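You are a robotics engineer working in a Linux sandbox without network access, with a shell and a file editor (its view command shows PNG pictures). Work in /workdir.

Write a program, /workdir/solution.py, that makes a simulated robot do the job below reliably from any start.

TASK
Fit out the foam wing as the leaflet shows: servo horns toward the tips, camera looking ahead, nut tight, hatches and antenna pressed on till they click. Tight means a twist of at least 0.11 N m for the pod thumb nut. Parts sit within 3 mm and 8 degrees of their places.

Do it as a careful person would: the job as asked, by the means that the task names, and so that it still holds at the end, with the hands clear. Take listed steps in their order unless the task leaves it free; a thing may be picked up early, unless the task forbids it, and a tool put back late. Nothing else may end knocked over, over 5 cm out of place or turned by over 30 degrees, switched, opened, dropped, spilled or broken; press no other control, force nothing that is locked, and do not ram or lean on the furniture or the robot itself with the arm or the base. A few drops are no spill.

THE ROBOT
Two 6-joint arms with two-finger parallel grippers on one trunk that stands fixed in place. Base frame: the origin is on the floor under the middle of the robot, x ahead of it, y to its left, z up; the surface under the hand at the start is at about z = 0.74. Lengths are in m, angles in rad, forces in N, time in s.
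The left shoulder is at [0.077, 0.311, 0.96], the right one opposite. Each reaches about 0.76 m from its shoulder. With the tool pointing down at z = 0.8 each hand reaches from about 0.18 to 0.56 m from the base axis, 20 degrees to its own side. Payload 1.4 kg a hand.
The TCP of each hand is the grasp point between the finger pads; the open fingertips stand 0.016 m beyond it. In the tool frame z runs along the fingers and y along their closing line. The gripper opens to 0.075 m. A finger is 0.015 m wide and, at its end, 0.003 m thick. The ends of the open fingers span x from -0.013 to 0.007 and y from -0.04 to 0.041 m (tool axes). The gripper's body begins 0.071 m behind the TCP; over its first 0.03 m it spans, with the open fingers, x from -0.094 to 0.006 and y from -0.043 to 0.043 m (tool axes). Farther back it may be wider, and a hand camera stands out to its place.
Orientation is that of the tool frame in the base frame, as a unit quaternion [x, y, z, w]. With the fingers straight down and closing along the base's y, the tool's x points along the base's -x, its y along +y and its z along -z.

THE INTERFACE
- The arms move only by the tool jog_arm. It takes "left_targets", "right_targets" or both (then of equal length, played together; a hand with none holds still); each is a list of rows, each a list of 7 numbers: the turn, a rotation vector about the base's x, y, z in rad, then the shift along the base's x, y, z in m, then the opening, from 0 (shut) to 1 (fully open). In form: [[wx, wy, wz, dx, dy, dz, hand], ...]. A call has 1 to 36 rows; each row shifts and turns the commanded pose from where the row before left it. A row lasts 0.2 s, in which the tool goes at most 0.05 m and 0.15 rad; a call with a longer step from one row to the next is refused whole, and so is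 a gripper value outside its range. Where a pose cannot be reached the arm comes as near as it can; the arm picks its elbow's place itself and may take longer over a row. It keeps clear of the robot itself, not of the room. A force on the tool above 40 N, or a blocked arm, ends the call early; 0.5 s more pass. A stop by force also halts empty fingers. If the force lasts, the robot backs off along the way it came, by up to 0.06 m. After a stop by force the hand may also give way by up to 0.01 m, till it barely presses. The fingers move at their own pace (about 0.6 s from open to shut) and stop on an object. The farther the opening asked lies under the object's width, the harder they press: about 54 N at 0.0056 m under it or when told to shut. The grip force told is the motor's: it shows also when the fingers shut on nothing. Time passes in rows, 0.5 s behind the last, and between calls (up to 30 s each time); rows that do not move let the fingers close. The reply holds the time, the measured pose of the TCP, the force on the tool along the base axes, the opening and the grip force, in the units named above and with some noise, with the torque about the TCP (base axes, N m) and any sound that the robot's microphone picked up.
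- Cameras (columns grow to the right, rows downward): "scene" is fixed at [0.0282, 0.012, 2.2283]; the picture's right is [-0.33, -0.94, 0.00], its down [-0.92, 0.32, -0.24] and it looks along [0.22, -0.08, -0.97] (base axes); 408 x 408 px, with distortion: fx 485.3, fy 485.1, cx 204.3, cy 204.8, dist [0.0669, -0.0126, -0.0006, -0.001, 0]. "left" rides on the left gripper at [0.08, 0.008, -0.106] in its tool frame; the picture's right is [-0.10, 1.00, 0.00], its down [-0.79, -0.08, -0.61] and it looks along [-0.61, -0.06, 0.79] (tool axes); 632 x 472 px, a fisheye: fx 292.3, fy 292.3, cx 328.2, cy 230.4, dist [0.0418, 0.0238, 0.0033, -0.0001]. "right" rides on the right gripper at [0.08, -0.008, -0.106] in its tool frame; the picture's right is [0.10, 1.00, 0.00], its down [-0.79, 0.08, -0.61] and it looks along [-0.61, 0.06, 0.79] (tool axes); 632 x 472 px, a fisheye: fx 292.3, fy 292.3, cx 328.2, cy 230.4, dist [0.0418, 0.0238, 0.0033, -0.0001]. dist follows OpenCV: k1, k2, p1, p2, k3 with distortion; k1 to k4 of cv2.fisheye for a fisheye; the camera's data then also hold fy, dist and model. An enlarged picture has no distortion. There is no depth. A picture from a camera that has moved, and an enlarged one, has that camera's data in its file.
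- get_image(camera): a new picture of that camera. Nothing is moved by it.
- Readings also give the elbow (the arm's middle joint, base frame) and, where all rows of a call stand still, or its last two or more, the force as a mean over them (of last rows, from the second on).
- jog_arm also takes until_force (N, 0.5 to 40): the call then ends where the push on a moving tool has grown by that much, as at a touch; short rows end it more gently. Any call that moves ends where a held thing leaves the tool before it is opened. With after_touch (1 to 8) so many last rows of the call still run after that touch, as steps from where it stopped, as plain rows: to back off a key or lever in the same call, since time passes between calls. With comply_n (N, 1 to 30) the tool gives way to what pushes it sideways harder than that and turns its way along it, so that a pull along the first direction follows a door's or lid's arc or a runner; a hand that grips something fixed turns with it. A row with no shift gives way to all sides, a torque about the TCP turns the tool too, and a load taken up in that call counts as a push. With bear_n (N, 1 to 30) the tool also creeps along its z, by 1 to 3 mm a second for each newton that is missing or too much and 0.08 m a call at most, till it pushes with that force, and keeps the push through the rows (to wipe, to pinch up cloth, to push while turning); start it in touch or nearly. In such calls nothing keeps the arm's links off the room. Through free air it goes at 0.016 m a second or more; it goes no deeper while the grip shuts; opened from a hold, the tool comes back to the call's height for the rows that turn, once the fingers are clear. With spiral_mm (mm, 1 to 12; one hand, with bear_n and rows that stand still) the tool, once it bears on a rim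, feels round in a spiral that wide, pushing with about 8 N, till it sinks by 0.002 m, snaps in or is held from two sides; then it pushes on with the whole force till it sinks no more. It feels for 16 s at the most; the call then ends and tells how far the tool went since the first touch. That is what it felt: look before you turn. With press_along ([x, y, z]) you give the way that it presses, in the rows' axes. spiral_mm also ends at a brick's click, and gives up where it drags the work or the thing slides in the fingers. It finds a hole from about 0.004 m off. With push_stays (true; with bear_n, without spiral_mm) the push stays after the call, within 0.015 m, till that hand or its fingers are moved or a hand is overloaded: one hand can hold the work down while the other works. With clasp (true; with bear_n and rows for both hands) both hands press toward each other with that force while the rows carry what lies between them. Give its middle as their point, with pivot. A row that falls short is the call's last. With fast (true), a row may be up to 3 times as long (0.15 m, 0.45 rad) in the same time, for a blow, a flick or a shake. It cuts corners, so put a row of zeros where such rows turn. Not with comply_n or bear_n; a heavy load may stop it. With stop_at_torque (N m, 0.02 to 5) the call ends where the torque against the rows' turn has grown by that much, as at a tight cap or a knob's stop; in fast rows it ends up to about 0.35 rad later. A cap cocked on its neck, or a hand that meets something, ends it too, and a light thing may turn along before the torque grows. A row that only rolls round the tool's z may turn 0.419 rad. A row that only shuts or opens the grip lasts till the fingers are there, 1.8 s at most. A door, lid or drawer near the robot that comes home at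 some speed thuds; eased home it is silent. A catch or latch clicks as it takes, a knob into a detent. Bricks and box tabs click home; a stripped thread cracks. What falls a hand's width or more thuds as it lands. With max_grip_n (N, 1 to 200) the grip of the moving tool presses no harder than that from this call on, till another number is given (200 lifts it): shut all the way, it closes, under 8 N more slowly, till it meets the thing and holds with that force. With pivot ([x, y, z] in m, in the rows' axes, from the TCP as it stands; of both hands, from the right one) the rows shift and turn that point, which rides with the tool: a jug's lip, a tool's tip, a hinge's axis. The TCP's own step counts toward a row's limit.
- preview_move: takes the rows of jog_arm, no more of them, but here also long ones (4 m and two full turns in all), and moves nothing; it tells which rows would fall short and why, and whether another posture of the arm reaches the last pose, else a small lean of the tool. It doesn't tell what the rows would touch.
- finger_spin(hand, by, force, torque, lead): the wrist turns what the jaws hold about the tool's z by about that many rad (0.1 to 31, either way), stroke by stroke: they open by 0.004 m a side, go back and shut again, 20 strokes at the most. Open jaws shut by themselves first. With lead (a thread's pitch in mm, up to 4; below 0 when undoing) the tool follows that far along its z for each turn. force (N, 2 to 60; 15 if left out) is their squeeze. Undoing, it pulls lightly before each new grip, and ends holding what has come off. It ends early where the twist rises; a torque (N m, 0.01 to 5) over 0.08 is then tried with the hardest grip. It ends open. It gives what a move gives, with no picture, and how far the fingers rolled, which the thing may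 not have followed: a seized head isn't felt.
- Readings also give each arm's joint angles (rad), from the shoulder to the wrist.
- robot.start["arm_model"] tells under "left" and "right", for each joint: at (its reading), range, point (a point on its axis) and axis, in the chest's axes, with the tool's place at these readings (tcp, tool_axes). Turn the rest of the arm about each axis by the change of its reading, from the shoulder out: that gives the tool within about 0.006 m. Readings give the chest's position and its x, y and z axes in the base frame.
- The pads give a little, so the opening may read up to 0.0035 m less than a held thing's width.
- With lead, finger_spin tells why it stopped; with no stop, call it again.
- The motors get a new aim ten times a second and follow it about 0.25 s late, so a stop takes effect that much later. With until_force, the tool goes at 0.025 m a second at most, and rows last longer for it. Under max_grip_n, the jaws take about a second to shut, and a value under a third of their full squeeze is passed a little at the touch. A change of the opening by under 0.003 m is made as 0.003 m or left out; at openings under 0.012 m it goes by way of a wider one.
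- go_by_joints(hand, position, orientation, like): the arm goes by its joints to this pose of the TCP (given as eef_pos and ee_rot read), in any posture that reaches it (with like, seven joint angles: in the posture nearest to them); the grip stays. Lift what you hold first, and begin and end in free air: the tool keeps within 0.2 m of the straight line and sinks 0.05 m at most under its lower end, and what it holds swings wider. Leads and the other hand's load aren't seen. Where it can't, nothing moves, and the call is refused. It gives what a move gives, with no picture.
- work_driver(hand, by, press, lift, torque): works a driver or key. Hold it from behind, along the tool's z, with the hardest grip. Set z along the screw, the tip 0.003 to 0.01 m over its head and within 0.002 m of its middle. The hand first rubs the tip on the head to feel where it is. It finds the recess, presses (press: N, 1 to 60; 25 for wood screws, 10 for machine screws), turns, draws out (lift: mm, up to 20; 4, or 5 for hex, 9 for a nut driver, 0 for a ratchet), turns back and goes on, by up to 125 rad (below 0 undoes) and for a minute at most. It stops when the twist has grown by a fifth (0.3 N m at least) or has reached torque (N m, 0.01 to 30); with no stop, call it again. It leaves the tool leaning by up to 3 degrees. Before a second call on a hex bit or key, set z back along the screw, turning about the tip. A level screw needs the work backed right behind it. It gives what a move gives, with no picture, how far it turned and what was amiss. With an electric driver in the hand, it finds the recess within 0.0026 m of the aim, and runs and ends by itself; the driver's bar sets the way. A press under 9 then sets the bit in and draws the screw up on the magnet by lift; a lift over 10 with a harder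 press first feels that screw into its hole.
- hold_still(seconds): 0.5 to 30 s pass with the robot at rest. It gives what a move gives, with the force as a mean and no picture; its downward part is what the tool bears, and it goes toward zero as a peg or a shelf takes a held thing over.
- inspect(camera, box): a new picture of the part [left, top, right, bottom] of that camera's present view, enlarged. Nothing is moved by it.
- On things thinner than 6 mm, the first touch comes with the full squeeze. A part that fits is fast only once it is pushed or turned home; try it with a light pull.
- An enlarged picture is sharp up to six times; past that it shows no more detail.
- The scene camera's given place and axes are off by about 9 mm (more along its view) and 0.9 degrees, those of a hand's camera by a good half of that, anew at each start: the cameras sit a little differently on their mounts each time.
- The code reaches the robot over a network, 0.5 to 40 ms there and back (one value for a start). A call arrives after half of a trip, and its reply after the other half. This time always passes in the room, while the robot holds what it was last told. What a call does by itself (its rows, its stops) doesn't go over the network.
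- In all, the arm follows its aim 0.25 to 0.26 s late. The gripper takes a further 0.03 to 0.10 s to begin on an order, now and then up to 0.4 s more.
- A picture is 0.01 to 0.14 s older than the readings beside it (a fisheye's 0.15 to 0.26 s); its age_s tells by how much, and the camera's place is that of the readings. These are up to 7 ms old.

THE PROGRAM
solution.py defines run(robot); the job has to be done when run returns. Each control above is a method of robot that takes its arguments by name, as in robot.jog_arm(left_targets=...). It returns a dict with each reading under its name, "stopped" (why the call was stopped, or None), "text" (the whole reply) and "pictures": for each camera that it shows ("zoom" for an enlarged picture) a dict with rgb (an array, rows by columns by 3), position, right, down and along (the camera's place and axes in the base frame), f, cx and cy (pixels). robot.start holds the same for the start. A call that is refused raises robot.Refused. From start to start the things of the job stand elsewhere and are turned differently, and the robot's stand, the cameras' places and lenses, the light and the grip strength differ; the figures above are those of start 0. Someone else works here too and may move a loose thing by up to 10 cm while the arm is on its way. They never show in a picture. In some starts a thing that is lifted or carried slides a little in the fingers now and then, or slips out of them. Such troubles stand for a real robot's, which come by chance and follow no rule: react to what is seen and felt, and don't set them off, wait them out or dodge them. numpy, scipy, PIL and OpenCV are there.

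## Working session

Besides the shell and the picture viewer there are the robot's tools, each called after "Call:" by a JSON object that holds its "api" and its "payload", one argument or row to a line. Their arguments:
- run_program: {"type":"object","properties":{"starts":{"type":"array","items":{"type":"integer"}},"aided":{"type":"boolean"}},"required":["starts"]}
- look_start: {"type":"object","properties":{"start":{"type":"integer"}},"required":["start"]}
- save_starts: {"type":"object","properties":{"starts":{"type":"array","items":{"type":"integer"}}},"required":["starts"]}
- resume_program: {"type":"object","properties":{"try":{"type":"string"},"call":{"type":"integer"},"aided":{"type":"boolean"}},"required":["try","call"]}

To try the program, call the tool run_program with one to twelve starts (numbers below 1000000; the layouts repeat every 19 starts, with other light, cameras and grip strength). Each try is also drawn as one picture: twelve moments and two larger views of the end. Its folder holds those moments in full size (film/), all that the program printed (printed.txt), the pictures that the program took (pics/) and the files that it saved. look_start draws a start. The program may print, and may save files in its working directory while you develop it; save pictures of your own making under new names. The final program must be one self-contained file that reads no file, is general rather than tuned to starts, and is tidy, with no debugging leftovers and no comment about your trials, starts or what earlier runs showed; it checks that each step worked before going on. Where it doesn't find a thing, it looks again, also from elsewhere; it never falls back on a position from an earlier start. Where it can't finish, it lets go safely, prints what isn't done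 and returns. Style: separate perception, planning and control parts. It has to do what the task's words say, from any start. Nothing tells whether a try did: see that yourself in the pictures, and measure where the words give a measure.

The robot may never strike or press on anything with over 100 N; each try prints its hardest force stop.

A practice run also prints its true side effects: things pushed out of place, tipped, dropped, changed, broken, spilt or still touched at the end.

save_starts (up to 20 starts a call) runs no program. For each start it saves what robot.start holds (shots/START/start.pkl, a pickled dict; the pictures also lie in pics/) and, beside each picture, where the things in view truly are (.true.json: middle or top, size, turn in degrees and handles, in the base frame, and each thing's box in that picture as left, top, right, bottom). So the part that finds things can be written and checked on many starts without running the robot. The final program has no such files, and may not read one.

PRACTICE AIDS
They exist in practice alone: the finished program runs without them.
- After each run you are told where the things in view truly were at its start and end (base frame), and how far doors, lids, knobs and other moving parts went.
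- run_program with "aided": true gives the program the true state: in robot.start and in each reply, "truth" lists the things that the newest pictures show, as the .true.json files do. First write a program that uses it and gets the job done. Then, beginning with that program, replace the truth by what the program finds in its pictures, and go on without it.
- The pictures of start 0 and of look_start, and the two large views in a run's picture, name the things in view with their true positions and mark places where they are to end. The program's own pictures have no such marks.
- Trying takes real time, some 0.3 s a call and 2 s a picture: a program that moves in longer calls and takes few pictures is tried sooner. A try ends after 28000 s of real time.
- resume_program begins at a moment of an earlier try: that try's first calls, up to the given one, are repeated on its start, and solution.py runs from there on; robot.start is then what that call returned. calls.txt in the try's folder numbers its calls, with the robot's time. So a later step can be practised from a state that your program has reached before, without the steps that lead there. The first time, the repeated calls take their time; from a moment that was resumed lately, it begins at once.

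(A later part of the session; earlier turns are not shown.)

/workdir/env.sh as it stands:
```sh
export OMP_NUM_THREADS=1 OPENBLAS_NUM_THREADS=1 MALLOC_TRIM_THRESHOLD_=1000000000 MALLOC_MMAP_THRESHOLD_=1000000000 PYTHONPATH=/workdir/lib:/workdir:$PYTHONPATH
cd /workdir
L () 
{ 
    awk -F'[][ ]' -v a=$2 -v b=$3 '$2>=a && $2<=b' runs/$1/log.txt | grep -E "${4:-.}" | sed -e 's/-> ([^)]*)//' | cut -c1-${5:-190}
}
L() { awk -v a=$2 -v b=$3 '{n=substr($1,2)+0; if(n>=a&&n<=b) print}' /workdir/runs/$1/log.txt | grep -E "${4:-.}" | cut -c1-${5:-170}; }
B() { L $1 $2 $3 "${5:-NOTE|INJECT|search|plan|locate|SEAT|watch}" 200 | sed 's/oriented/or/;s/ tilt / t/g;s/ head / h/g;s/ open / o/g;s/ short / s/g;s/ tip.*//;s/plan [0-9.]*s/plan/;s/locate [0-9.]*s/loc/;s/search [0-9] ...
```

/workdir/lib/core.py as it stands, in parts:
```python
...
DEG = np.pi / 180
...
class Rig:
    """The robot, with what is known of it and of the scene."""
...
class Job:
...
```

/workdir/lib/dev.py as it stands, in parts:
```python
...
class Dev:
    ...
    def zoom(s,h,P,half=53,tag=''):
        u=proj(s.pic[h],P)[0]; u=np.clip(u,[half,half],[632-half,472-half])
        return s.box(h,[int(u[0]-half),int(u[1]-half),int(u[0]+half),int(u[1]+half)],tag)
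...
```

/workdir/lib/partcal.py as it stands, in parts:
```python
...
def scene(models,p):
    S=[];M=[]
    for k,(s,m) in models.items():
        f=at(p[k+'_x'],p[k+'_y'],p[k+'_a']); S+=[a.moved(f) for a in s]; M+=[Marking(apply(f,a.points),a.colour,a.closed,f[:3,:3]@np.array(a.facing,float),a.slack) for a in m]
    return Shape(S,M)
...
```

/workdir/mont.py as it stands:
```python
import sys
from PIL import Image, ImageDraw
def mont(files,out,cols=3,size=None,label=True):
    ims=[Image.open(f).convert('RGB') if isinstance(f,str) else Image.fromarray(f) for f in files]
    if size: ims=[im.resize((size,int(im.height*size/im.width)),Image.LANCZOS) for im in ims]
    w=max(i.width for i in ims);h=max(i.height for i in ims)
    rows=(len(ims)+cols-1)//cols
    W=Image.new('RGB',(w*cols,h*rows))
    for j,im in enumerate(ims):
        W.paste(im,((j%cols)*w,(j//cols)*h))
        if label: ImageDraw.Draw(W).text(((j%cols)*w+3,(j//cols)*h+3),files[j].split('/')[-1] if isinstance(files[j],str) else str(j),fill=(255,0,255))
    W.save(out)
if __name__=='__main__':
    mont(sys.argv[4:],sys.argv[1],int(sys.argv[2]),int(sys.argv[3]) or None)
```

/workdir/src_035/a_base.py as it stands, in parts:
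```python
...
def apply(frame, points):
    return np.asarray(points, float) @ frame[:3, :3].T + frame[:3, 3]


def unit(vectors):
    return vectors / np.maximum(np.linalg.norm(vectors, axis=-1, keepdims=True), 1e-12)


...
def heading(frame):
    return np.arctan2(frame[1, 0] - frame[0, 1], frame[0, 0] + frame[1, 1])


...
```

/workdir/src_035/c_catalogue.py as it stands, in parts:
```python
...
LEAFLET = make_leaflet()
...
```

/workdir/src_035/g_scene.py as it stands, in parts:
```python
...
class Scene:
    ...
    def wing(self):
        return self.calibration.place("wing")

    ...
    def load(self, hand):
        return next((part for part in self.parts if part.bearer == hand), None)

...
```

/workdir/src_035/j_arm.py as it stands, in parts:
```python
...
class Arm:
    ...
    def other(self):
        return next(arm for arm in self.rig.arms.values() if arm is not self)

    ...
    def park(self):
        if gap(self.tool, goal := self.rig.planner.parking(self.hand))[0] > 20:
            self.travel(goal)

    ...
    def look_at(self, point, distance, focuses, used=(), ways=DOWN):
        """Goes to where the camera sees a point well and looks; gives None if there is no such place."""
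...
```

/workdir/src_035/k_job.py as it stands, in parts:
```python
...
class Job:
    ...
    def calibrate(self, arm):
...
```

View /workdir/v/a.png

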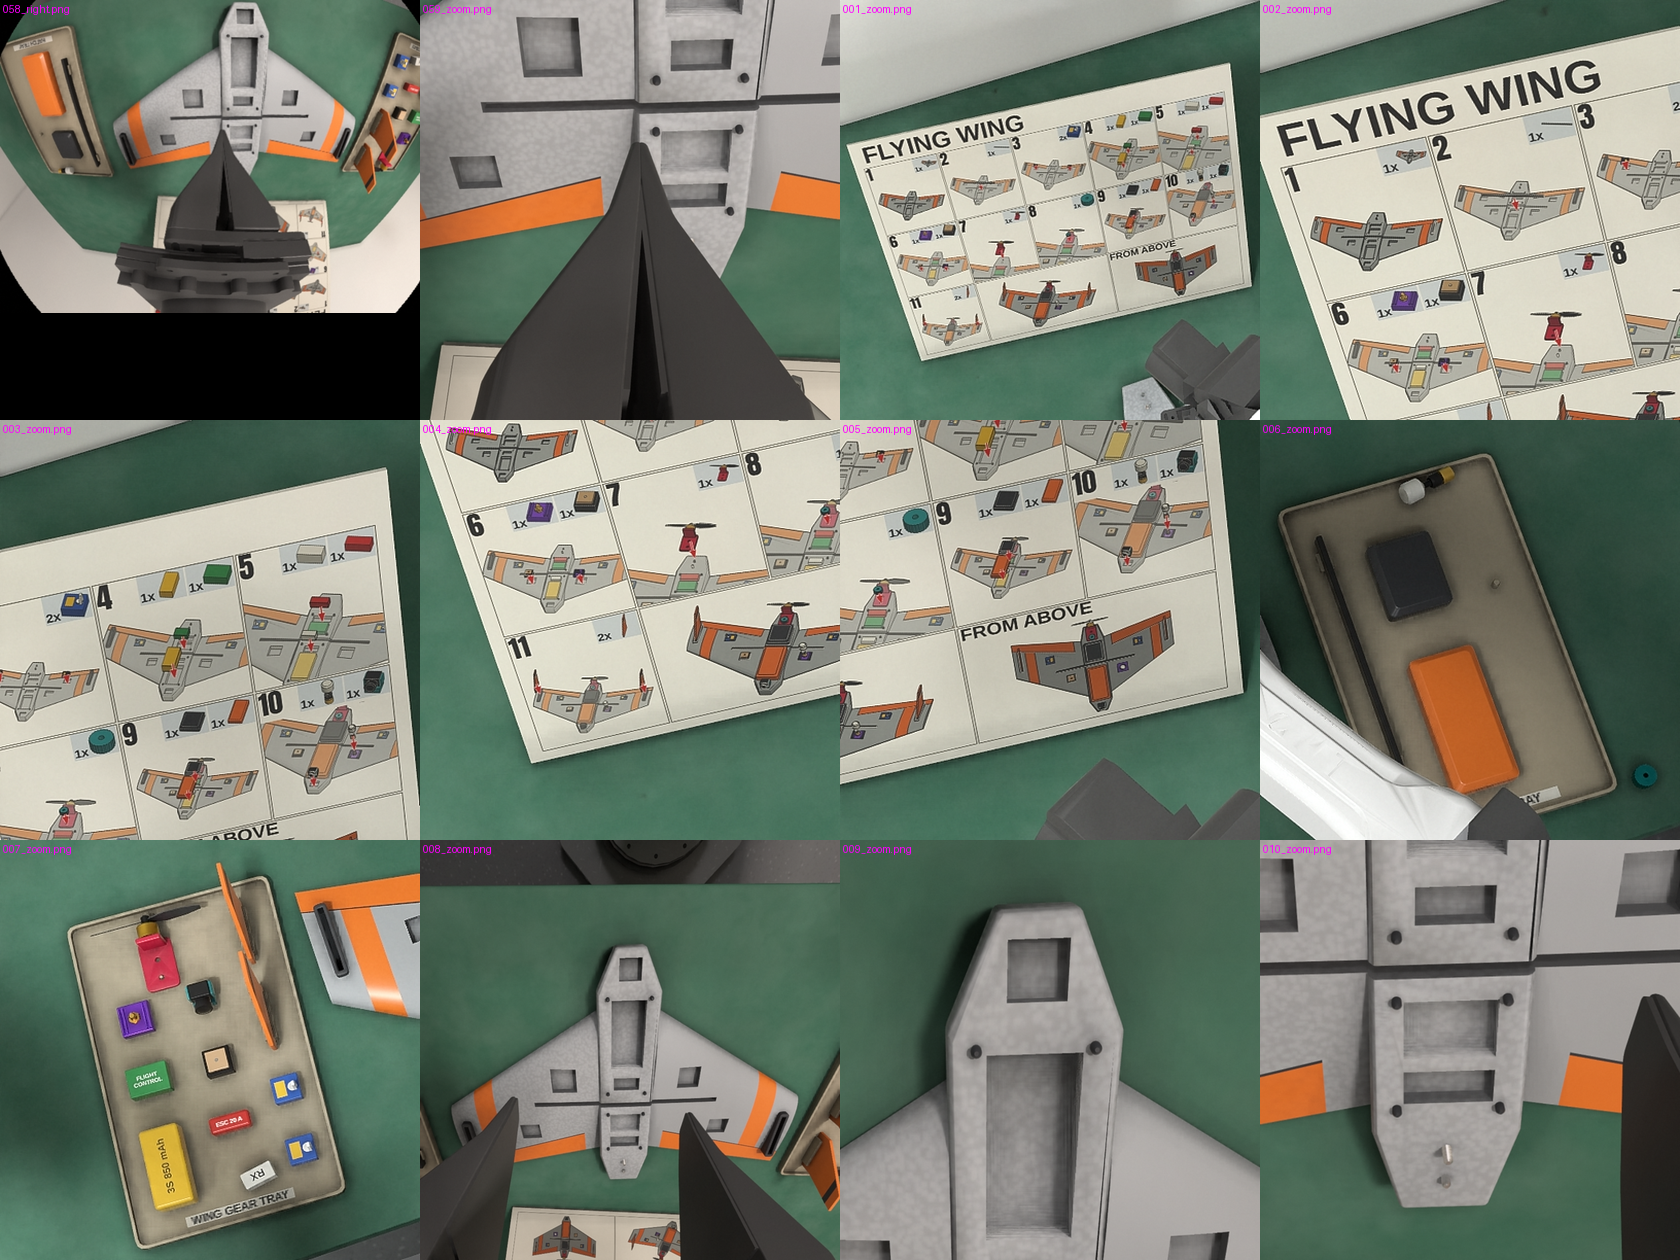

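```bash
cd /workdir; source env.sh; grep -n "def make_transmitter" -A10 src/c_catalogue.py; python3 - <<'EOF'
from PIL import Image
from mont import mont
import numpy as np,glob,json
def crop(f,b): return np.array(Image.open(f).convert('RGB').crop(b).resize((420,420),Image.LANCZOS))
p='runs/002_start0/pics/'
print(Image.open(p+'004_zoom.png').size)
ims=[crop(p+'004_zoom.png',(140,100,290,250)),crop(p+'004_zoom.png',(90,170,310,390)),crop(p+'005_zoom.png',(340,300,500,460)),crop(p+'007_zoom.png',(150,215,260,325))]
fs=sorted(glob.glob('runs/004_start0/pics/*zoom.png'))
def purple(f):
    a=np.array(Image.open(f).convert('RGB')).astype(int); return ((a[...,2]>a[...,1]+40)&(a[...,0]>a[...,1]+15)).mean()
fs=sorted(fs,key=purple)[-4:]
mont(ims+fs,'v/a.png',4,420)
EOF
```

```text
136:def make_transmitter():
137-    ribs = [box(-12, 12, y - 0.75, y + 0.75, 10, 12.5, "purple", outline=False) for y in (-11.5, -8.3, 8.3, 11.5)]
138-    return Shape([block(28, 28, 0, 10, "purple", 1), lathe([(5.3, 10), (5.3, 14)], "gold", sides=6, outline=False),
139-                  lathe([(3, 14), (3, 20.6), (2.15, 22)], "gold", sides=14)] + ribs)
140-
141-
142-def make_camera():
143-    lens = shift(-4.7, 0, 16.3) @ turn(Y, -75.6 * DEG)
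144-    return Shape([block(18, 20, 0, 8.2, "teal", 0.8), box(-4.7, 9, -9.45, 9.45, 8.2, 24.9, "black", 1),
145-                  box(-3.8, 8.7, 9.5, 11.5, 9.4, 22, "teal", 0.8), box(-3.8, 8.7, -11.5, -9.5, 9.4, 22, "teal", 0.8),
146-                  lathe([(6.7, -1), (6.7, 6.8)], "black", sides=16, creases=False).moved(lens),
(408, 408)
```

View /workdir/v/a.png

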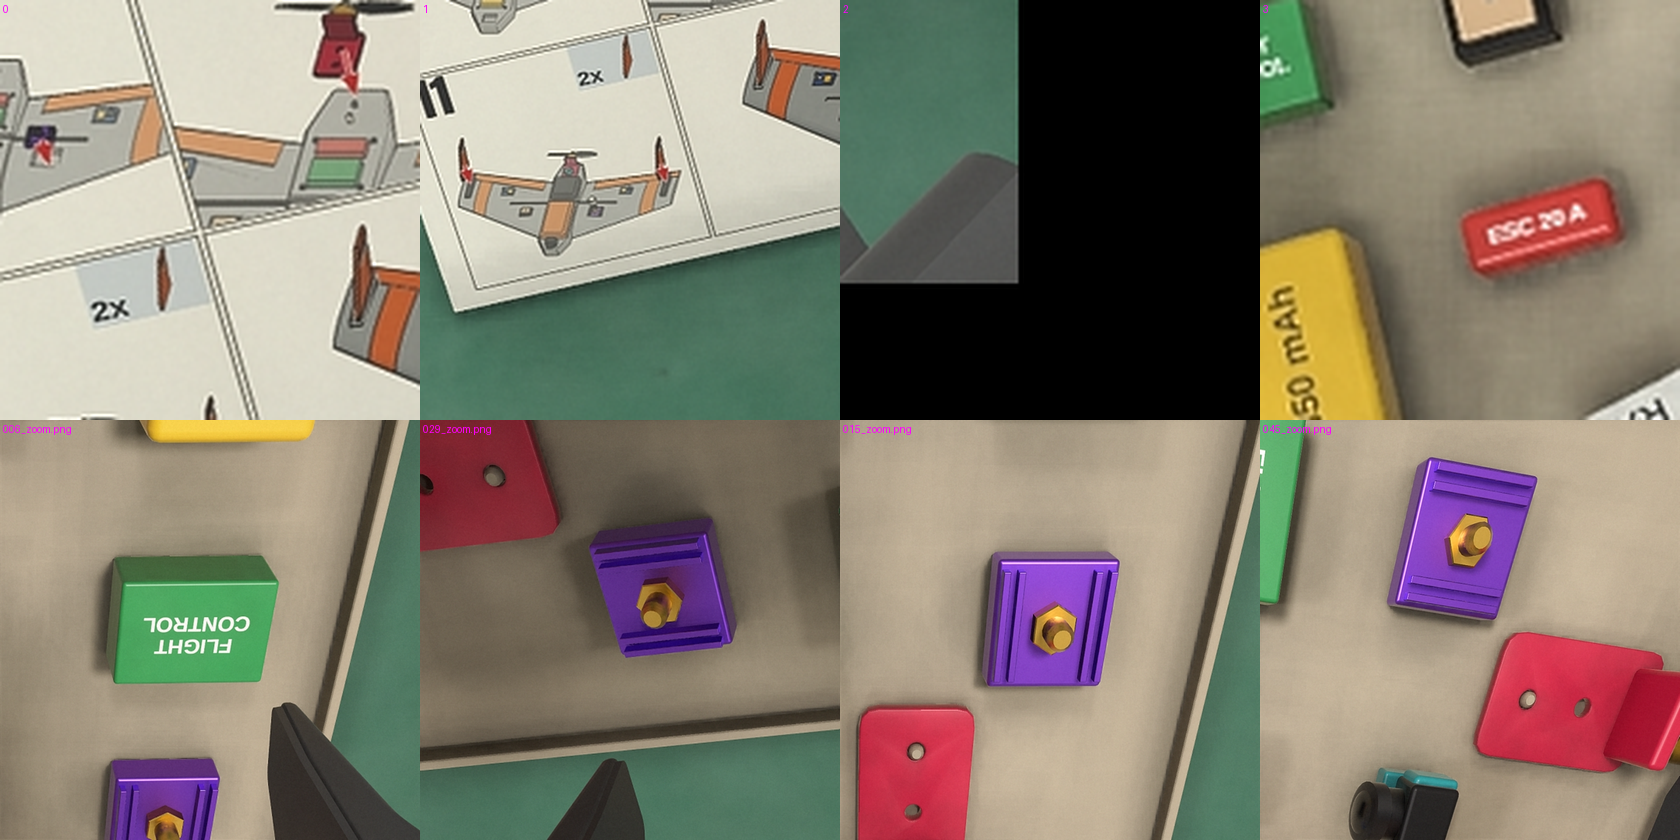

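```bash
cd /workdir; source env.sh; grep -n "^LEAFLET" -B1 -A2 src/c_catalogue.py; grep -n "^class Kind" -B1 -A62 src/c_catalogue.py; grep -n "def plain_kind" -A10 src/c_catalogue.py; grep -n "def lettering_contrast" -B3 -A24 src/e_search.py
```

```text
276-TRAY_LABEL = Shape([box(-143, -131, -50, 50, 0, TRAY_FLOOR, "white")], spacing=50)
277:LEAFLET = make_leaflet()
278-SHELF = Shape([box(-200, 160, -425, 425, 795, 859, "black"), box(-200, 62, -425, 425, 859, 1060, "black")]
279-              + [box(0, 128, y - 60, y + 60, 859, 1022, "black") for y in (-300, 300)], spacing=1000)     # the robot's trunk
218-
219:class Kind:
220-    """A kind of part.  It is the same after a turn of 360 / `turns` degrees about z, and also upside
221-    down if it is reversible.  `lettering` gives the half sizes of the print on its top.  A thin part
222-    shows only its edge to the camera of the hand that holds it.  One that topples stands on a narrow
223-    foot.  `knobs` are the points to press it on."""
224-
225-    def __init__(self, shape, colour, turns, grips, lettering=None, reversible=False, thin=False, topples=False, tray="left", knobs=None):
226-        self.shape, self.colour, self.turns, self.grips = shape, colour, turns, grips
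227-        self.lettering, self.thin, self.topples, self.tray = lettering, thin, topples, tray
228-        self.slender = thin or topples      # it takes a view from the side to tell how it is held
229-        self.knobs = np.array(knobs or [(0, 0, shape.high[2])], float)
230-        self.symmetries = [turn(Z, 2 * np.pi * step / turns) for step in range(turns)]
231-        if reversible:
232-            self.symmetries += [shift(0, 0, shape.high[2]) @ turn(Y, np.pi) @ other for other in self.symmetries]
233-        square = abs(2 * shape.high[0] - shape.high[2]) < 2
234-        self.lookalikes = [shift(*shape.middle) @ turn(Y, angle * DEG) @ shift(*-shape.middle)
235-                           for angle in range(0, 360 if lettering else 1, 90 if square else 180)]
236-        coloured = np.vstack([solid.corners for solid in shape.solids if solid.colour == colour])
237-        self.spot, self.spot_size = (coloured.min(0) + coloured.max(0)) / 2, np.sort(np.ptp(coloured, axis=0) + 2)
238-        self.rodlike = self.spot_size[2] > 5 * self.spot_size[1]
239-        hull = ConvexHull(shape.corners).equations
240-        volumes = [np.prod(np.ptp(solid.corners, axis=0) + 2 * solid.radius) for solid in shape.solids]
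241-        self.centre = np.average([solid.corners.mean(0) for solid in shape.solids], 0, volumes)
242-        heights = -(hull @ np.r_[self.centre, 1])
243-        self.rests = [-Z]       # the directions of the part that can point down
244-        for down in (X, -X, Y, -Y, Z):
245-            for _ in range(8):
246-                face = (heights / np.maximum(hull[:, :3] @ down, 1e-9)).argmin()
247-                down = hull[face, :3]
248-            if heights[face] < 3 * heights.min() and all(
249-                    symmetry[:3, :3] @ down @ rest < 0.9 for rest in self.rests for symmetry in self.symmetries):
250-                self.rests.append(down)
251-
252-    def resting(self, down, angle, x, y, floor):
253-        """The pose with `down` pointing down, turned by an angle, and with its coloured spot above (x, y)."""
254-        axis = np.cross(down, -Z)
255-        frame = turn(Z, angle) @ turn(unit(axis) if axis @ axis > 1e-9 else Y, math.acos(np.clip(-down[2], -1, 1)))
256-        spot = apply(frame, self.spot)
257-        return shift(x - spot[0], y - spot[1], floor - apply(frame, self.shape.corners)[:, 2].min()) @ frame
258-
259-
260-def box_grips(length, width, height, inset):
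261-    """The pairs of faces of a block, with edges rounded by `inset`, that fit between the fingers."""
262-    low, high = np.array([-length / 2, -width / 2, 0]), np.array([length / 2, width / 2, height])
263-    return [Grip(axis, low + inset * (1 - way), high - inset * (1 - way)) for axis, way in enumerate(np.eye(3))
264-            if (high - low)[axis] < FULL_OPENING - 9]
265-
266-
267-def plain_kind(length, width, height, colour, radius, lettering):
268-    return Kind(Shape([block(length, width, 0, height, colour, radius)]), colour, 2,
269-                box_grips(length, width, height, radius), lettering)
270-
271-
272-WING = make_wing()
273-WING_BODY = make_wing_body()
274-WING_MARKS = make_wing_marks()
275-TRAY = make_tray()
276-TRAY_LABEL = Shape([box(-143, -131, -50, 50, 0, TRAY_FLOOR, "white")], spacing=50)
277-LEAFLET = make_leaflet()
278-SHELF = Shape([box(-200, 160, -425, 425, 795, 859, "black"), box(-200, 62, -425, 425, 859, 1060, "black")]
279-              + [box(0, 128, y - 60, y + 60, 859, 1022, "black") for y in (-300, 300)], spacing=1000)     # the robot's trunk
280-KINDS = {
281-    "spar": Kind(Shape([block(5, 220, 0, 12, "black", 0.8)], spacing=2.5), "black", 2,
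267:def plain_kind(length, width, height, colour, radius, lettering):
268-    return Kind(Shape([block(length, width, 0, height, colour, radius)]), colour, 2,
269-                box_grips(length, width, height, radius), lettering)
270-
271-
272-WING = make_wing()
273-WING_BODY = make_wing_body()
274-WING_MARKS = make_wing_marks()
275-TRAY = make_tray()
276-TRAY_LABEL = Shape([box(-143, -131, -50, 50, 0, TRAY_FLOOR, "white")], spacing=50)
277-LEAFLET = make_leaflet()
271-    return best
272-
273-
274:def lettering_contrast(view, kind, frame):
275-    """How strongly print shows where a part in this pose has its lettering, or None if that is out of sight."""
276-    a, b = kind.lettering
277-    x, y = np.meshgrid(np.arange(-a, a, 0.4), np.arange(-b, b, 0.4))
278-    points = apply(frame, np.stack([x, y, np.full_like(x, kind.shape.high[2])], -1))
279-    colours, shown = view.colours(points)
280-    if unit(view.camera[:3, 3] - points.mean((0, 1))) @ frame[:3, 2] < 0.3 or shown.mean() < 0.7:
281-        return None
282-    brightness = np.log(colours + 10)
283-    detail = np.abs(brightness - cv2.GaussianBlur(brightness, (0, 0), 4)).max(-1)
284-    return float(np.percentile(detail[shown], 75))
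```

```bash
cd /workdir; source env.sh; grep -n "def make_leaflet" -A6 src/c_catalogue.py; cat > solution.py <<'EOT'
import sys,os; sys.path[:0]=['/workdir/lib','/workdir']; os.environ['OMP_NUM_THREADS']=os.environ['OPENBLAS_NUM_THREADS']='1'
from devrun import *
@guarded
def run(robot):
    job=Job(Rig(robot)); ST['job']=job
    job.arms['right'].park(); job.calibrate(job.arms['left']); a=job.arms['left']
    C=apply(job.scene.leaflet,LEAFLET.corners); lo=C[C[:,2]<C[:,2].min()+20]; hi=C[C[:,2]>C[:,2].max()-20]
    def pt(u,v):
        b=lambda E:E[E[:,1].argmax()]*(1-u)+E[E[:,1].argmin()]*u
        return b(lo)*(1-v)+b(hi)*v
    n=unit(np.cross(pt(0,1)-pt(0,0),pt(1,0)-pt(0,0))); n*=np.sign(n[0])
    for k,(a,spots) in enumerate(((job.arms['left'],[(0.1,0.42),(0.13,0.55),(0.42,0.16)]),(job.arms['right'],[(0.8,0.16),(0.88,0.42),(0.47,0.16)]))):
        a.other.park()
        for u,v in spots:
            p=pt(u,v); view=a.look_at(p,190,[(p,45)],(),[n])
            if view is None: print('none',u,v)
EOT
```

```text
205:def make_leaflet():
206-    """The origin lies in the middle of the card's foot, with x toward its back."""
207-    return Shape([Solid([[(0, y, 0), (150, y, 0), (150, y, 275), (125, y, 275)] for y in (-225, 225)], "white")], spacing=50)
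208-
209-
210-@dataclass
211-class Grip:
```

```bash
cd /workdir; source env.sh; cat > solution.py <<'EOT'
import sys,os; sys.path[:0]=['/workdir/lib','/workdir']; os.environ['OMP_NUM_THREADS']=os.environ['OPENBLAS_NUM_THREADS']='1'
from devrun import *
@guarded
def run(robot):
    job=Job(Rig(robot)); ST['job']=job
    job.arms['right'].park(); job.calibrate(job.arms['left']); job.arms['left'].park(); job.calibrate(job.arms['right'])
    Lf=job.scene.leaflet
    def pt(u,v): return apply(Lf,(127*v,210-420*u,272*v))
    n=Lf[:3,:3]@np.array([0.906,0,-0.42])
    for a,spots in ((job.arms['left'],[(0.1,0.46),(0.42,0.16)]),(job.arms['right'],[(0.8,0.14),(0.88,0.46)])):
        a.other.park()
        for u,v in spots:
            p=pt(u,v); view=a.look_at(p,170,[(p,42)],(),[n])
            if view is None: print('none',u,v)
EOT
```

```text
(no output)
```

Call:
{"api": "run_program", "payload": {
  "starts": [209],
  "aided": true
}}

```text
start 209: the program ran to its end; ended at 33 s after 22 calls; force stops 0; side effects: none; picture: runs/036_start209/film.png
truly, at the start (base frame, m): foam wing middle [0.391, -0.112, 0.758], turned -89.0 degrees; carbon spar middle [0.407, -0.395, 0.75], turned -2.0 degrees; wing battery middle [0.315, 0.284, 0.756], turned -93.0 degrees; radio receiver middle [0.283, 0.213, 0.751], turned 99.0 degrees; autopilot module middle [0.394, 0.28, 0.752], turned -93.0 degrees; motor driver middle [0.335, 0.223, 0.751], turned -93.0 degrees; wing camera middle [0.449, 0.215, 0.757], turned -93.0 degrees; satellite receiver middle [0.391, 0.218, 0.752], turned -93.0 degrees; video transmitter middle [0.452, 0.277, 0.755], turned -93.0 degrees; servo middle [0.293, 0.171, 0.756], turned -93.0 degrees; servo middle [0.349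, 0.168, 0.756], turned -93.0 degrees; wing fin middle [0.424, 0.166, 0.783], turned -93.0 degrees; wing fin middle [0.505, 0.162, 0.783], turned -93.0 degrees; motor pod middle [0.505, 0.244, 0.759], turned -93.0 degrees; nose hatch middle [0.334, -0.452, 0.753], turned -92.0 degrees; tail hatch middle [0.462, -0.457, 0.752], turned -92.0 degrees
truly, at the end (base frame, m): foam wing middle [0.391, -0.112, 0.758], turned -89.0 degrees; carbon spar middle [0.407, -0.395, 0.75], turned -2.0 degrees; wing battery middle [0.315, 0.284, 0.756], turned -93.0 degrees; radio receiver middle [0.283, 0.213, 0.751], turned 99.0 degrees; autopilot module middle [0.394, 0.28, 0.752], turned -93.0 degrees; motor driver middle [0.335, 0.223, 0.751], turned -93.0 degrees; wing camera middle [0.449, 0.215, 0.757], turned -93.0 degrees; satellite receiver middle [0.391, 0.218, 0.752], turned -93.0 degrees; video transmitter middle [0.452, 0.277, 0.755], turned -93.0 degrees; servo middle [0.293, 0.171, 0.756], turned -93.0 degrees; servo middle [0.349, 0.168, 0.756], turned -93.0 degrees; wing fin middle [0.424, 0.166, 0.783], turned -93.0 degrees; wing fin middle [0.505, 0.162, 0.783], turned -93.0 degrees; motor pod middle [0.505, 0.244, 0.759], turned -93.0 degrees; nose hatch middle [0.334, -0.452, 0.753], turned -92.0 degrees; tail hatch middle [0.462, -0.457, 0.752], turned -92.0 degrees
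```

```bash
cd /workdir; source env.sh; python3 mont.py v/a.png 2 700 $(ls runs/036_start209/pics/*zoom.png | tail -4)
```

```text
(no output)
```

View /workdir/v/a.png

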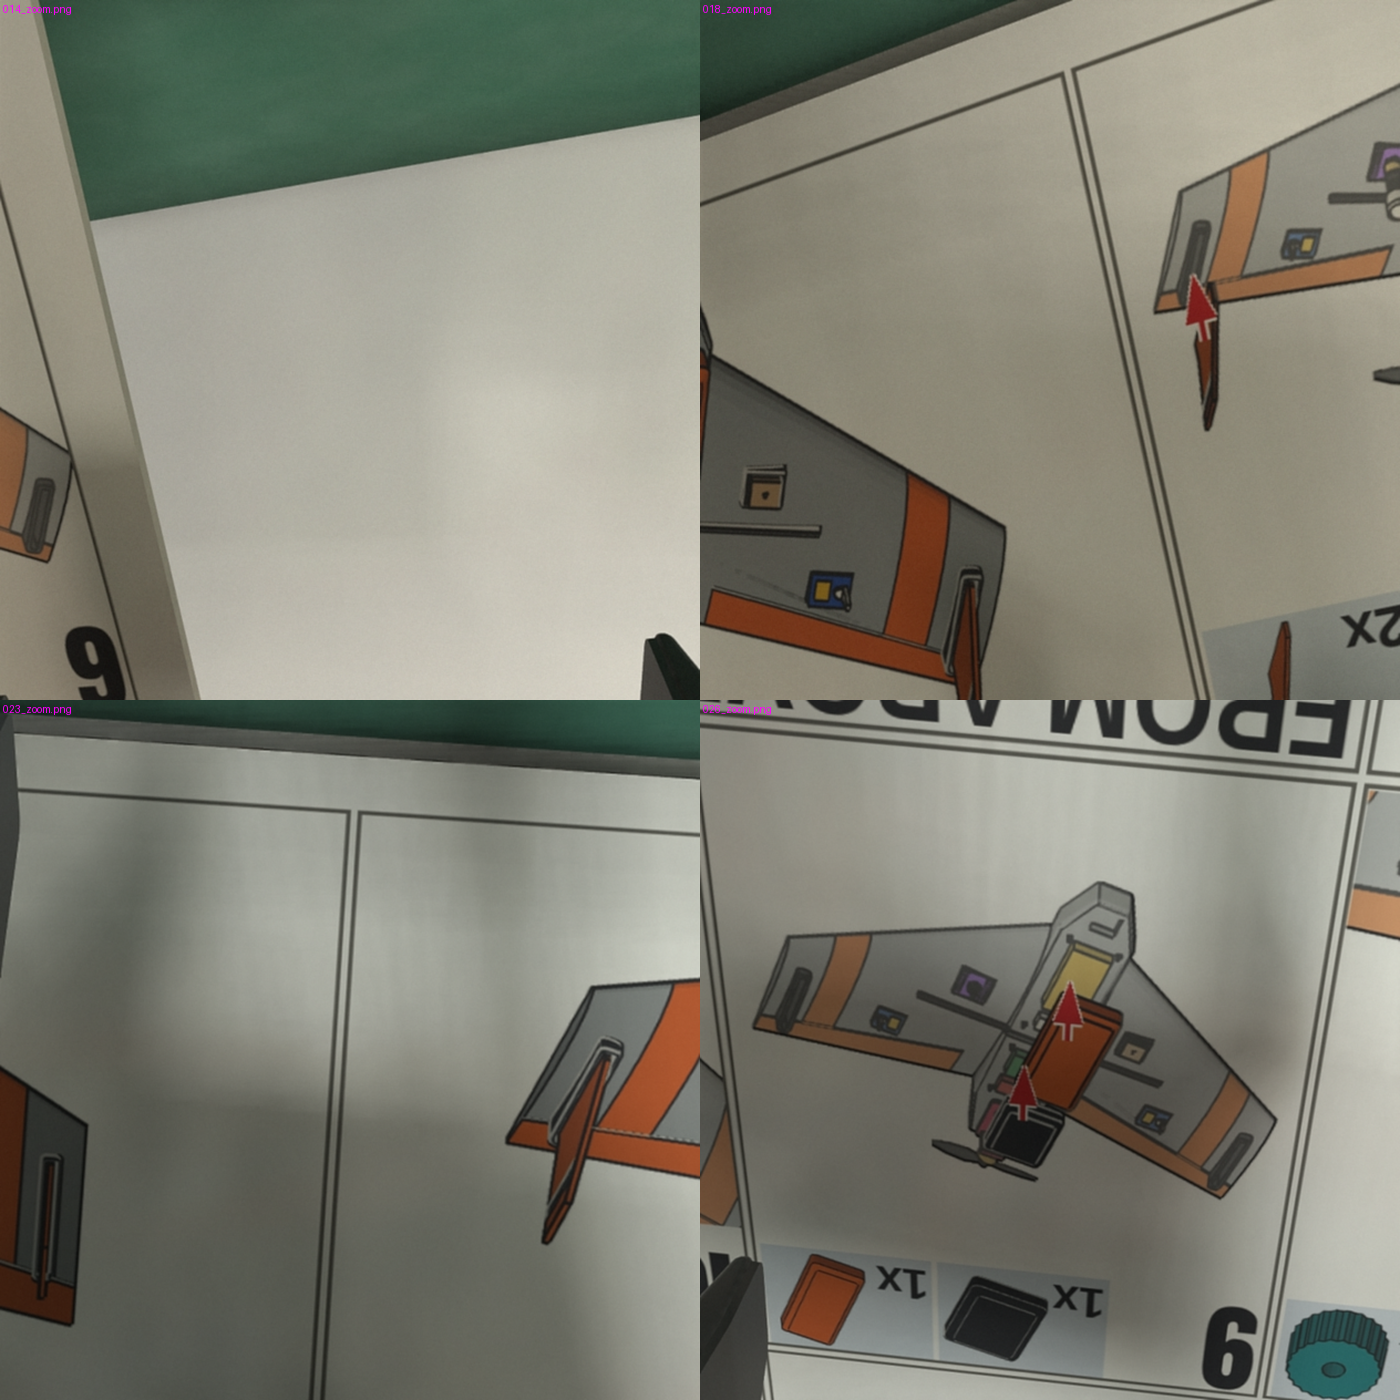

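```bash
cd /workdir; source env.sh; grep -n "def search_leaflet" -A26 src/e_search.py; cat > t35.py <<'EOF'
from rp import *
import glob,json
for k in range(200,212):
    job=pickle.load(open(sorted(glob.glob(f'runs/035_start{k}/cp/*'))[0],'rb')); Lf=job.scene.leaflet
    T=[t for f in glob.glob(f'shots/{k%19}/pics/*.true.json') for t in (lambda d:d if isinstance(d,list) else d.get('things',d))(json.load(open(f))) if 'leaflet' in t['name']]
    print(k,k%19,apply(Lf,(75,0,0)).round(),round(heading(Lf)/DEG),[(t['centre'],t['yaw']+90) for t in T[:1]], job.scene.wing[:2,3].round())
EOF
python3 t35.py
```

```text
120:def search_leaflet(view, wing):
121-    """The pose of the leaflet's foot, which is looked for behind the wing, with a score up to 1."""
122-    x, y = pattern_grid(260)
123-    card, before = (x > 0) & (x < 30) & (np.abs(y) < 200), (x < 0) & (x > -30) & (np.abs(y) < 230)
124-    beside = (x > 0) & (x < 30) & (np.abs(np.abs(y) - 240) < 15)
125-    features, shown = top_view(view, TABLE)
126-    behind = apply(inv(wing), table_grid(TABLE, CELL))[..., 0] > 150
127-    evidence = (1 - 2 * colour_match(features, "table")) * shown * behind
128-    return best_placement([evidence], [balanced(card, before | beside) / 2], heading(wing) + np.arange(-30, 31, 3) * DEG)
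129-
130-
131-def table_outline(top):
132-    """A mask over a top view: the hull of the table top that shows in it."""
133-    features, shown = top
134-    bare = cv2.morphologyEx(((colour_match(features, "table") > 0.7) & shown).astype(np.uint8), cv2.MORPH_OPEN, np.ones((9, 9)))
135-    if bare.any():
136-        cv2.fillConvexPoly(bare, cv2.convexHull(cv2.findNonZero(bare)), 1)
137-    return bare > 0
138-
139-
140-def colour_map(features, shown, colour, cell):
141-    """Where a colour shows in a picture with cells of this size.  Amid foam, white has to be brighter than that."""
142-    match = (colour_match(features, colour) * shown).astype(np.float32)
143-    if colour == "white":
144-        area, share, light = (cv2.GaussianBlur(np.float32(layer), (0, 0), 20 / cell) + 1e-6
145-                              for layer in (shown, match, match * features[0]))
146-        match *= 1 - ramp(share / area, 0.3, 0.5) * ramp(features[0] - light / share, 0.13, 0.04)
200 10 [ 585. -126.  740.] -1 [] [ 315. -123.]
201 11 [565. -97. 740.] -5 [] [272.  38.]
202 12 [764. -50. 740.] 8 [] [422. -76.]
203 13 [639.  56. 740.] 9 [] [331. -76.]
204 14 [ 591. -489.  740.] 29 [] [ 289. -122.]
205 15 [715. -38. 740.] 5 [] [442.  10.]
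206 16 [663.   9. 740.] -12 [] [ 351. -103.]
207 17 [ 610. -170.  740.] 0 [] [ 359. -168.]
208 18 [630. 157. 740.] -2 [] [333.  35.]
209 0 [724.  -6. 740.] -8 [] [ 389. -112.]
210 1 [ 655. -161.  740.] -4 [] [371. -64.]
211 2 [724. -84. 740.] -11 [] [ 433. -174.]
```

```bash
cd /workdir; source env.sh; grep "NOTE\|=====" runs/035_start210/log.txt | cut -c1-90 | sed -n 8,50p; L 035_start210 528 562 . 150 | head -60
```

```text
[181 251s] ===== radio receiver real 558s cpu 56s mem 242
[294 362s] NOTE the receiver does not go in
[338 422s] ===== motor driver real 998s cpu 86s mem 242
[391 475s] ===== video transmitter real 1140s cpu 92s mem 242
[418 511s] ===== satellite receiver real 1231s cpu 99s mem 242
[444 544s] ===== motor pod real 1304s cpu 104s mem 242
[461 574s] NOTE the pod cannot be put in as it is held
[511 632s] ===== thumb nut real 1519s cpu 124s mem 242
[523 652s] ===== over thumb nut real 1559s cpu 127s mem 242
[547 681s] NOTE the fingers did not get around the wing
[561 698s] NOTE the fingers did not get around the wing
[574 715s] NOTE the fingers did not get around the wing
[587 732s] NOTE the fingers did not get around the wing
[600 748s] NOTE the fingers did not get around the wing
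[613 765s] NOTE the fingers did not get around the wing
[625 780s] NOTE the fingers did not get around the wing
[638 798s] NOTE the fingers did not get around the wing
[650 813s] NOTE the fingers did not get around the wing
[665 831s] NOTE the fingers did not get around the wing
[678 847s] NOTE the fingers did not get around the wing
[697 871s] ===== nut 4.8 real 1916s cpu 149s mem 242
[736 939s] ===== nut 1.9 real 2126s cpu 152s mem 242
[755 969s] ===== nut 0.7 real 2226s cpu 154s mem 242
[770 992s] ===== tail hatch real 2288s cpu 155s mem 242
[785 1011s] ===== over tail hatch real 2317s cpu 159s mem 242
[809 1036s] ===== nose hatch real 2368s cpu 163s mem 242
[820 1050s] ===== over nose hatch real 2390s cpu 165s mem 242
[833 1062s] ===== antenna real 2423s cpu 166s mem 242
[864 1104s] ===== over antenna real 2487s cpu 177s mem 243
[882 1129s] ===== camera real 2543s cpu 181s mem 243
[912 1167s] ===== right fin real 2639s cpu 187s mem 243
[925 1189s] ===== over right fin real 2676s cpu 189s mem 243
[948 1221s] ===== left fin real 2745s cpu 192s mem 243
[1008 1334s] ===== over left fin real 2923s cpu 232s mem 243
[1029 1365s] ===== end real 2982s cpu 236s mem 243
[529 656s] look R wing (-0.4 0.3 -0.3 | -0.1 0.0 0.1) load 0.73 (0.1 -0.0 -0.2 | -0.0 0.2 0.0) rel (-2.6 -1.2 6.7 | -0.7 1.2 -4.7) not in truth
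[530 658s] R 3r (2.5 0.7 1.4) -> (464.8 -119.0 796.5) F (-0.2 0.3 -0.2) w16.0  rel (-0.1 0.4 7.0 | -0.4 0.4 -4.7)  
[531 660s] R 3r (-0.0 -0.4 -4.0) -> (464.4 -118.9 795.0) F (2.1 0.3 -0.5) w16.0  rel (-0.5 0.4 5.5 | -0.4 0.4 -4.7)  
[532 663s] R 14r (2.7 5.5 -0.5) -> (468.2 -114.3 793.7) F (-3.2 -2.0 2.2) w16.0  rel (0.2 -0.6 4.2 | -0.0 1.1 5.7) {'bear_n': 3} 
[534 663s] look R wing (-1.0 1.3 0.9 | 0.1 -0.1 -0.4) load 0.56 (0.5 -0.1 0.3 | -0.0 0.5 -0.0) rel (-1.0 1.2 4.6 | 0.5 1.1 5.3) not in truth
[535 666s] R 1r (0.0 0.0 0.0) -> (467.7 -114.0 795.5) F (0.0 -0.1 0.2) w32.0    
[536 668s] R 4r (0.6 0.0 45.2) -> (471.7 -113.1 826.6) F (-1.3 -0.9 -0.7) w32.0    
[537 668s] R 1r (-3.3 -0.8 13.9) -> (469.1 -113.8 841.9) F (0.0 -1.5 -0.2) w32.0    
[539 668s] look R wing (0.7 0.5 -0.9 | 0.1 -0.0 -0.1)
[539 668s] SEAT thumb nut True out 4.2 0.60 (-0.0 -0.1 4.2 | 0.1 0.0 0.0) not in truth
[540 673s] R 14r (-3.4 -6.8 -26.0) -> (464.5 -120.4 815.1) F (2.3 -0.3 0.2) w25.9    
[541 676s] L 13r (231.2 -449.9 -152.5) -> (500.1 82.0 808.9) F (0.0 -0.7 0.5) w27.9    
[542 676s] look L wing (-2.0 -3.6 4.6 | -0.5 -0.1 -0.0)
[543 678s] L 2r (4.9 1.5 -26.2) -> (502.8 82.7 786.4) F (-0.3 0.4 0.1) w27.9    
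[544 678s] L 2r (-0.1 -1.4 -9.0) -> (505.6 80.8 781.9) F (-1.7 0.9 2.4) w27.9    
[545 680s] L 3r (-2.8 0.5 -10.6) -> (504.9 79.9 781.6) F (-0.1 -0.7 6.1) w27.9    
[546 680s] L 1r (-2.1 1.5 -10.4) -> (504.6 79.9 780.3) F (-0.8 0.6 7.8) w27.9    
[547 681s] L 1r (-1.8 1.5 -9.1) -> (505.4 80.6 779.5) F (-2.6 1.7 10.7) w27.9    
[547 681s] NOTE the fingers did not get around the wing
[548 682s] L 4r (-0.5 0.3 50.1) -> (493.9 85.4 790.2) F (-0.3 0.7 -0.4) w27.9    
[549 683s] L 3r (10.9 -4.7 40.4) -> (507.8 79.8 834.0) F (-0.4 0.1 0.0) w27.9    
[550 685s] R 4r (-0.3 -0.1 50.3) -> (464.7 -120.1 863.2) F (0.5 0.9 -0.2) w25.9    
[552 685s] look R wing (-2.0 -1.9 0.1 | -0.1 0.1 0.2)
[552 685s] SEAT thumb nut True out 3.8 0.54 (-0.0 0.1 3.8 | -0.0 0.0 0.0) not in truth
[553 689s] L 13r (-237.3 450.6 120.3) -> (265.5 504.2 960.8) F (-0.5 -0.2 -0.5) w27.9    
[554 690s] R 2r (3.2 1.3 -49.1) -> (467.0 -119.3 820.4) F (0.1 -0.2 0.0) w25.9    
[555 694s] L 13r (232.3 -448.1 -149.3) -> (504.7 83.4 809.7) F (-1.5 1.0 -0.2) w27.9    
[556 694s] look L wing (0.3 0.2 0.0 | -0.0 -0.0 0.0)
[557 695s] L 2r (-1.9 -2.2 -22.5) -> (504.2 81.9 788.6) F (-2.5 2.0 0.7) w27.9    
[558 696s] L 2r (-1.1 -0.4 -11.2) -> (503.8 79.6 781.9) F (-0.4 1.2 3.8) w27.9    
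[559 697s] L 3r (-0.5 2.0 -10.6) -> (504.0 79.8 781.2) F (-0.3 0.0 9.2) w27.9    
[560 698s] L 1r (-0.7 1.8 -9.9) -> (504.2 80.6 780.5) F (-1.2 0.0 8.9) w27.9    
[561 698s] L 1r (-1.0 1.0 -9.3) -> (504.4 81.3 779.2) F (-4.5 2.4 10.9) w27.9    
[561 698s] NOTE the fingers did not get around the wing
[562 700s] L 4r (-0.5 0.3 50.1) -> (496.2 86.0 789.5) F (-0.8 0.3 -1.3) w27.9    
```

```bash
cd /workdir; source env.sh; grep -n "def steadying" -A22 src/i_plan.py; python3 show2.py 600 035_210:542f,556f,686f 2>&1 | tail -1; ls runs/035_start210/an | awk '$1>"0670" && $1<"0700"' | tr '\n' ' '; L 035_start210 684 697 . 130
```

```text
539:    def steadying(self, hand, others):
540-        """A pose in which a hand holds the wing by a fin's socket, as clear of some shapes as can be; or None."""
541-        ways = list(itertools.product((54, 79, 104), range(-45, 46, 15), (0, np.pi)))
542-        tools = [self.scene.wing @ shift(x, SIDE[hand] * 202, 16) @ turn(Y, lean * DEG) @ turn(Z, flip) @ TIP_DOWN for x, lean, flip in ways]
543-        costs = self.pose_costs(hand, np.array(tools), SOCKET_OPENING, 2, others)
544-        costs += [(lean / 45) ** 2 + abs(x - 79) / 50 for x, lean, _ in ways]
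545-        return tools[costs.argmin()] if costs.min() < np.inf else None
546-
547-    def wing_goal(self):
548-        """Where the wing is to be slid so that all its seats are in reach; None if they are."""
549-        wing, base = self.scene.wing, self.calibration.kinematics["right"].base
550-        farthest = np.clip(base[0] + math.sqrt(max(490 ** 2 - (wing[1, 3] - base[1]) ** 2, 0)) - STUD_X, 345, 400)
551-        if 312 < wing[0, 3] < farthest and abs(heading(wing)) < 14 * DEG:
552-            return None
553-        middle = np.mean([frame[1, 3] for _, frame in self.scene.trays()]) if len(self.scene.trays()) == 2 else wing[1, 3]
554-        return shift(np.clip(wing[0, 3], 332, max(farthest - 25, 332)), np.clip(wing[1, 3], middle - 12, middle + 12), TABLE)
555-
556-    def tray_goal(self, name):
557-        """Where a tray is to be slid so that its parts are clear of the robot's shelf; None if they are."""
558-        frame = self.calibration.place(name)
559-        middles = [apply(part.frame, part.kind.centre) for part in self.scene.parts if part.bearer == name]
560-        nearest = min((apply(frame, middle)[0] for middle in middles if np.all(np.abs(middle[:2]) < TRAY.high[:2])), default=np.inf)
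561-        return frame @ shift(38, 0, 0) if nearest < 208 else None
IndexError: list index out of range
0673.jpg 0683.jpg 0687.jpg 0696.jpg [684 855s] L 13r (-235.7 450.6 124.0) -> (266.1 503.5 965.6) F (0.8 1.5 0.8) w27.9    
[685 856s] R 2r (2.6 0.7 -46.0) -> (466.9 -118.8 819.2) F (2.0 1.2 -1.0) w25.9    
[686 860s] L 13r (232.6 -446.3 -153.6) -> (503.8 83.2 806.9) F (-2.8 1.3 -0.6) w27.9    
[687 860s] look L wing (0.3 0.0 -0.1 | 0.0 -0.0 0.0)
[688 861s] L 1r (-0.2 -1.6 -19.5) -> (505.7 80.8 788.9) F (0.5 -1.0 0.1) w27.9    
[689 862s] L 2r (-1.8 1.1 -11.6) -> (506.6 80.3 780.2) F (0.7 -0.3 0.8) w27.9    
[690 863s] L 3r (-2.8 1.6 -9.0) -> (501.3 83.2 770.1) F (0.9 -0.9 0.0) w27.9    
[691 864s] L 1r (2.3 -1.4 1.5) -> (502.5 83.3 769.0) F (-2.0 1.6 -0.2) w27.9    
[692 864s] L 1r (1.0 -1.5 2.6) -> (502.6 81.5 769.7) F (-0.4 1.2 -0.1) w27.9    
[693 865s] L 1r (1.0 0.4 1.9) -> (503.2 81.9 769.6) F (-1.5 0.4 -0.2) w27.9    
[694 869s] R 14r (5.4 -0.5 -14.7) -> (471.8 -121.1 804.8) F (-1.4 -0.3 -0.2) w25.9    
[696 869s] look R wing (1.6 0.7 1.3 | -0.0 -0.4 0.1)
[696 869s] SEAT thumb nut True out 4.8 0.52 (-0.1 -0.2 4.8 | 0.0 -0.1 0.0) not in truth
[697 871s] L 1r (0.0 0.0 0.0) -> (503.4 81.5 769.7) F (1.6 -0.2 0.7) w11.2    
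[697 871s] ===== nut 4.8 real 1916s cpu 149s mem 242
```

```bash
cd /workdir; source env.sh; python3 show2.py 760 035_210:556f,687f; grep -n "def make_wing_body" -A22 src/c_catalogue.py | cut -c1-170;  grep -n "FINGER_SECTIONS =" -A3 src/*.py
```

```text
82:def make_wing_body():
83-    """The wing as a plain obstacle, without its pockets."""
84-    solids = list(WING.solids[:1] + WING.solids[3:]) + [
85-        lathe([(2.3, DECK), (2.3, 37)], "foam", STUD_X, sides=6), lathe([(2, DECK), (2, 33.3)], "foam", 125, sides=6)]
86-    for sign in (1, -1):
87-        rings = []
88-        for y in (0, 220):
89-            x = leading_edge(y) + np.array([0.005, 0.04, 0.12, 0.21, 0.3, 0.42, 0.6, 0.8, 1]) * (197 - 0.397 * y)
90-            rings.append([(x[0], sign * y, 0), *np.c_[x, np.full(9, sign * y), wing_top(x, y)], (x[-1], sign * y, 0)])
91-        solids.append(Solid(rings, "foam"))
92-    return Shape(solids, spacing=50)
93-
94-
95-def make_wing_marks():
96-    """For two colours that parts have, the places where the wing shows them too."""
97-    orange, black = [], [box(14, 26, -114, 114, 10, DECK, "black")]
98-    for sign in (1, -1):
99-        elevon = [(hinge_line(y) - 3, sign * y) for y in (49, 223)] + [(trailing_edge(y) + 3, sign * y) for y in (223, 49)]
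100-        orange += [Solid([np.c_[elevon, [z] * 4] for z in (0, 13)], "orange"),
101-                   box(leading_edge(157), trailing_edge(189), sign * 173 - 16, sign * 173 + 16, 0, 19, "orange")]
102-        black.append(box(42, 116, sign * 202 - 8, sign * 202 + 8, 0, 23, "black"))
103-    return {"orange": Shape(orange, spacing=50), "black": Shape(black, spacing=50)}
104-
src/c_catalogue.py:107:FINGER_SECTIONS = [(16, -3.6, 0, 1.5), (14.5, -6.3, 0, 2.7), (5, -14.9, 0, 4.4), (-5, -22.8, 0, 6.1),
src/c_catalogue.py-108-                   (-14, -31.5, 0.75, 8), (-30, -48.4, 2.3, 15), (-45, -69.9, 4.9, 21.1), (-57, -87.9, 5.7, 25.3),
src/c_catalogue.py-109-                   (-66, -90, 5.7, 25.3)]
src/c_catalogue.py-110-
```

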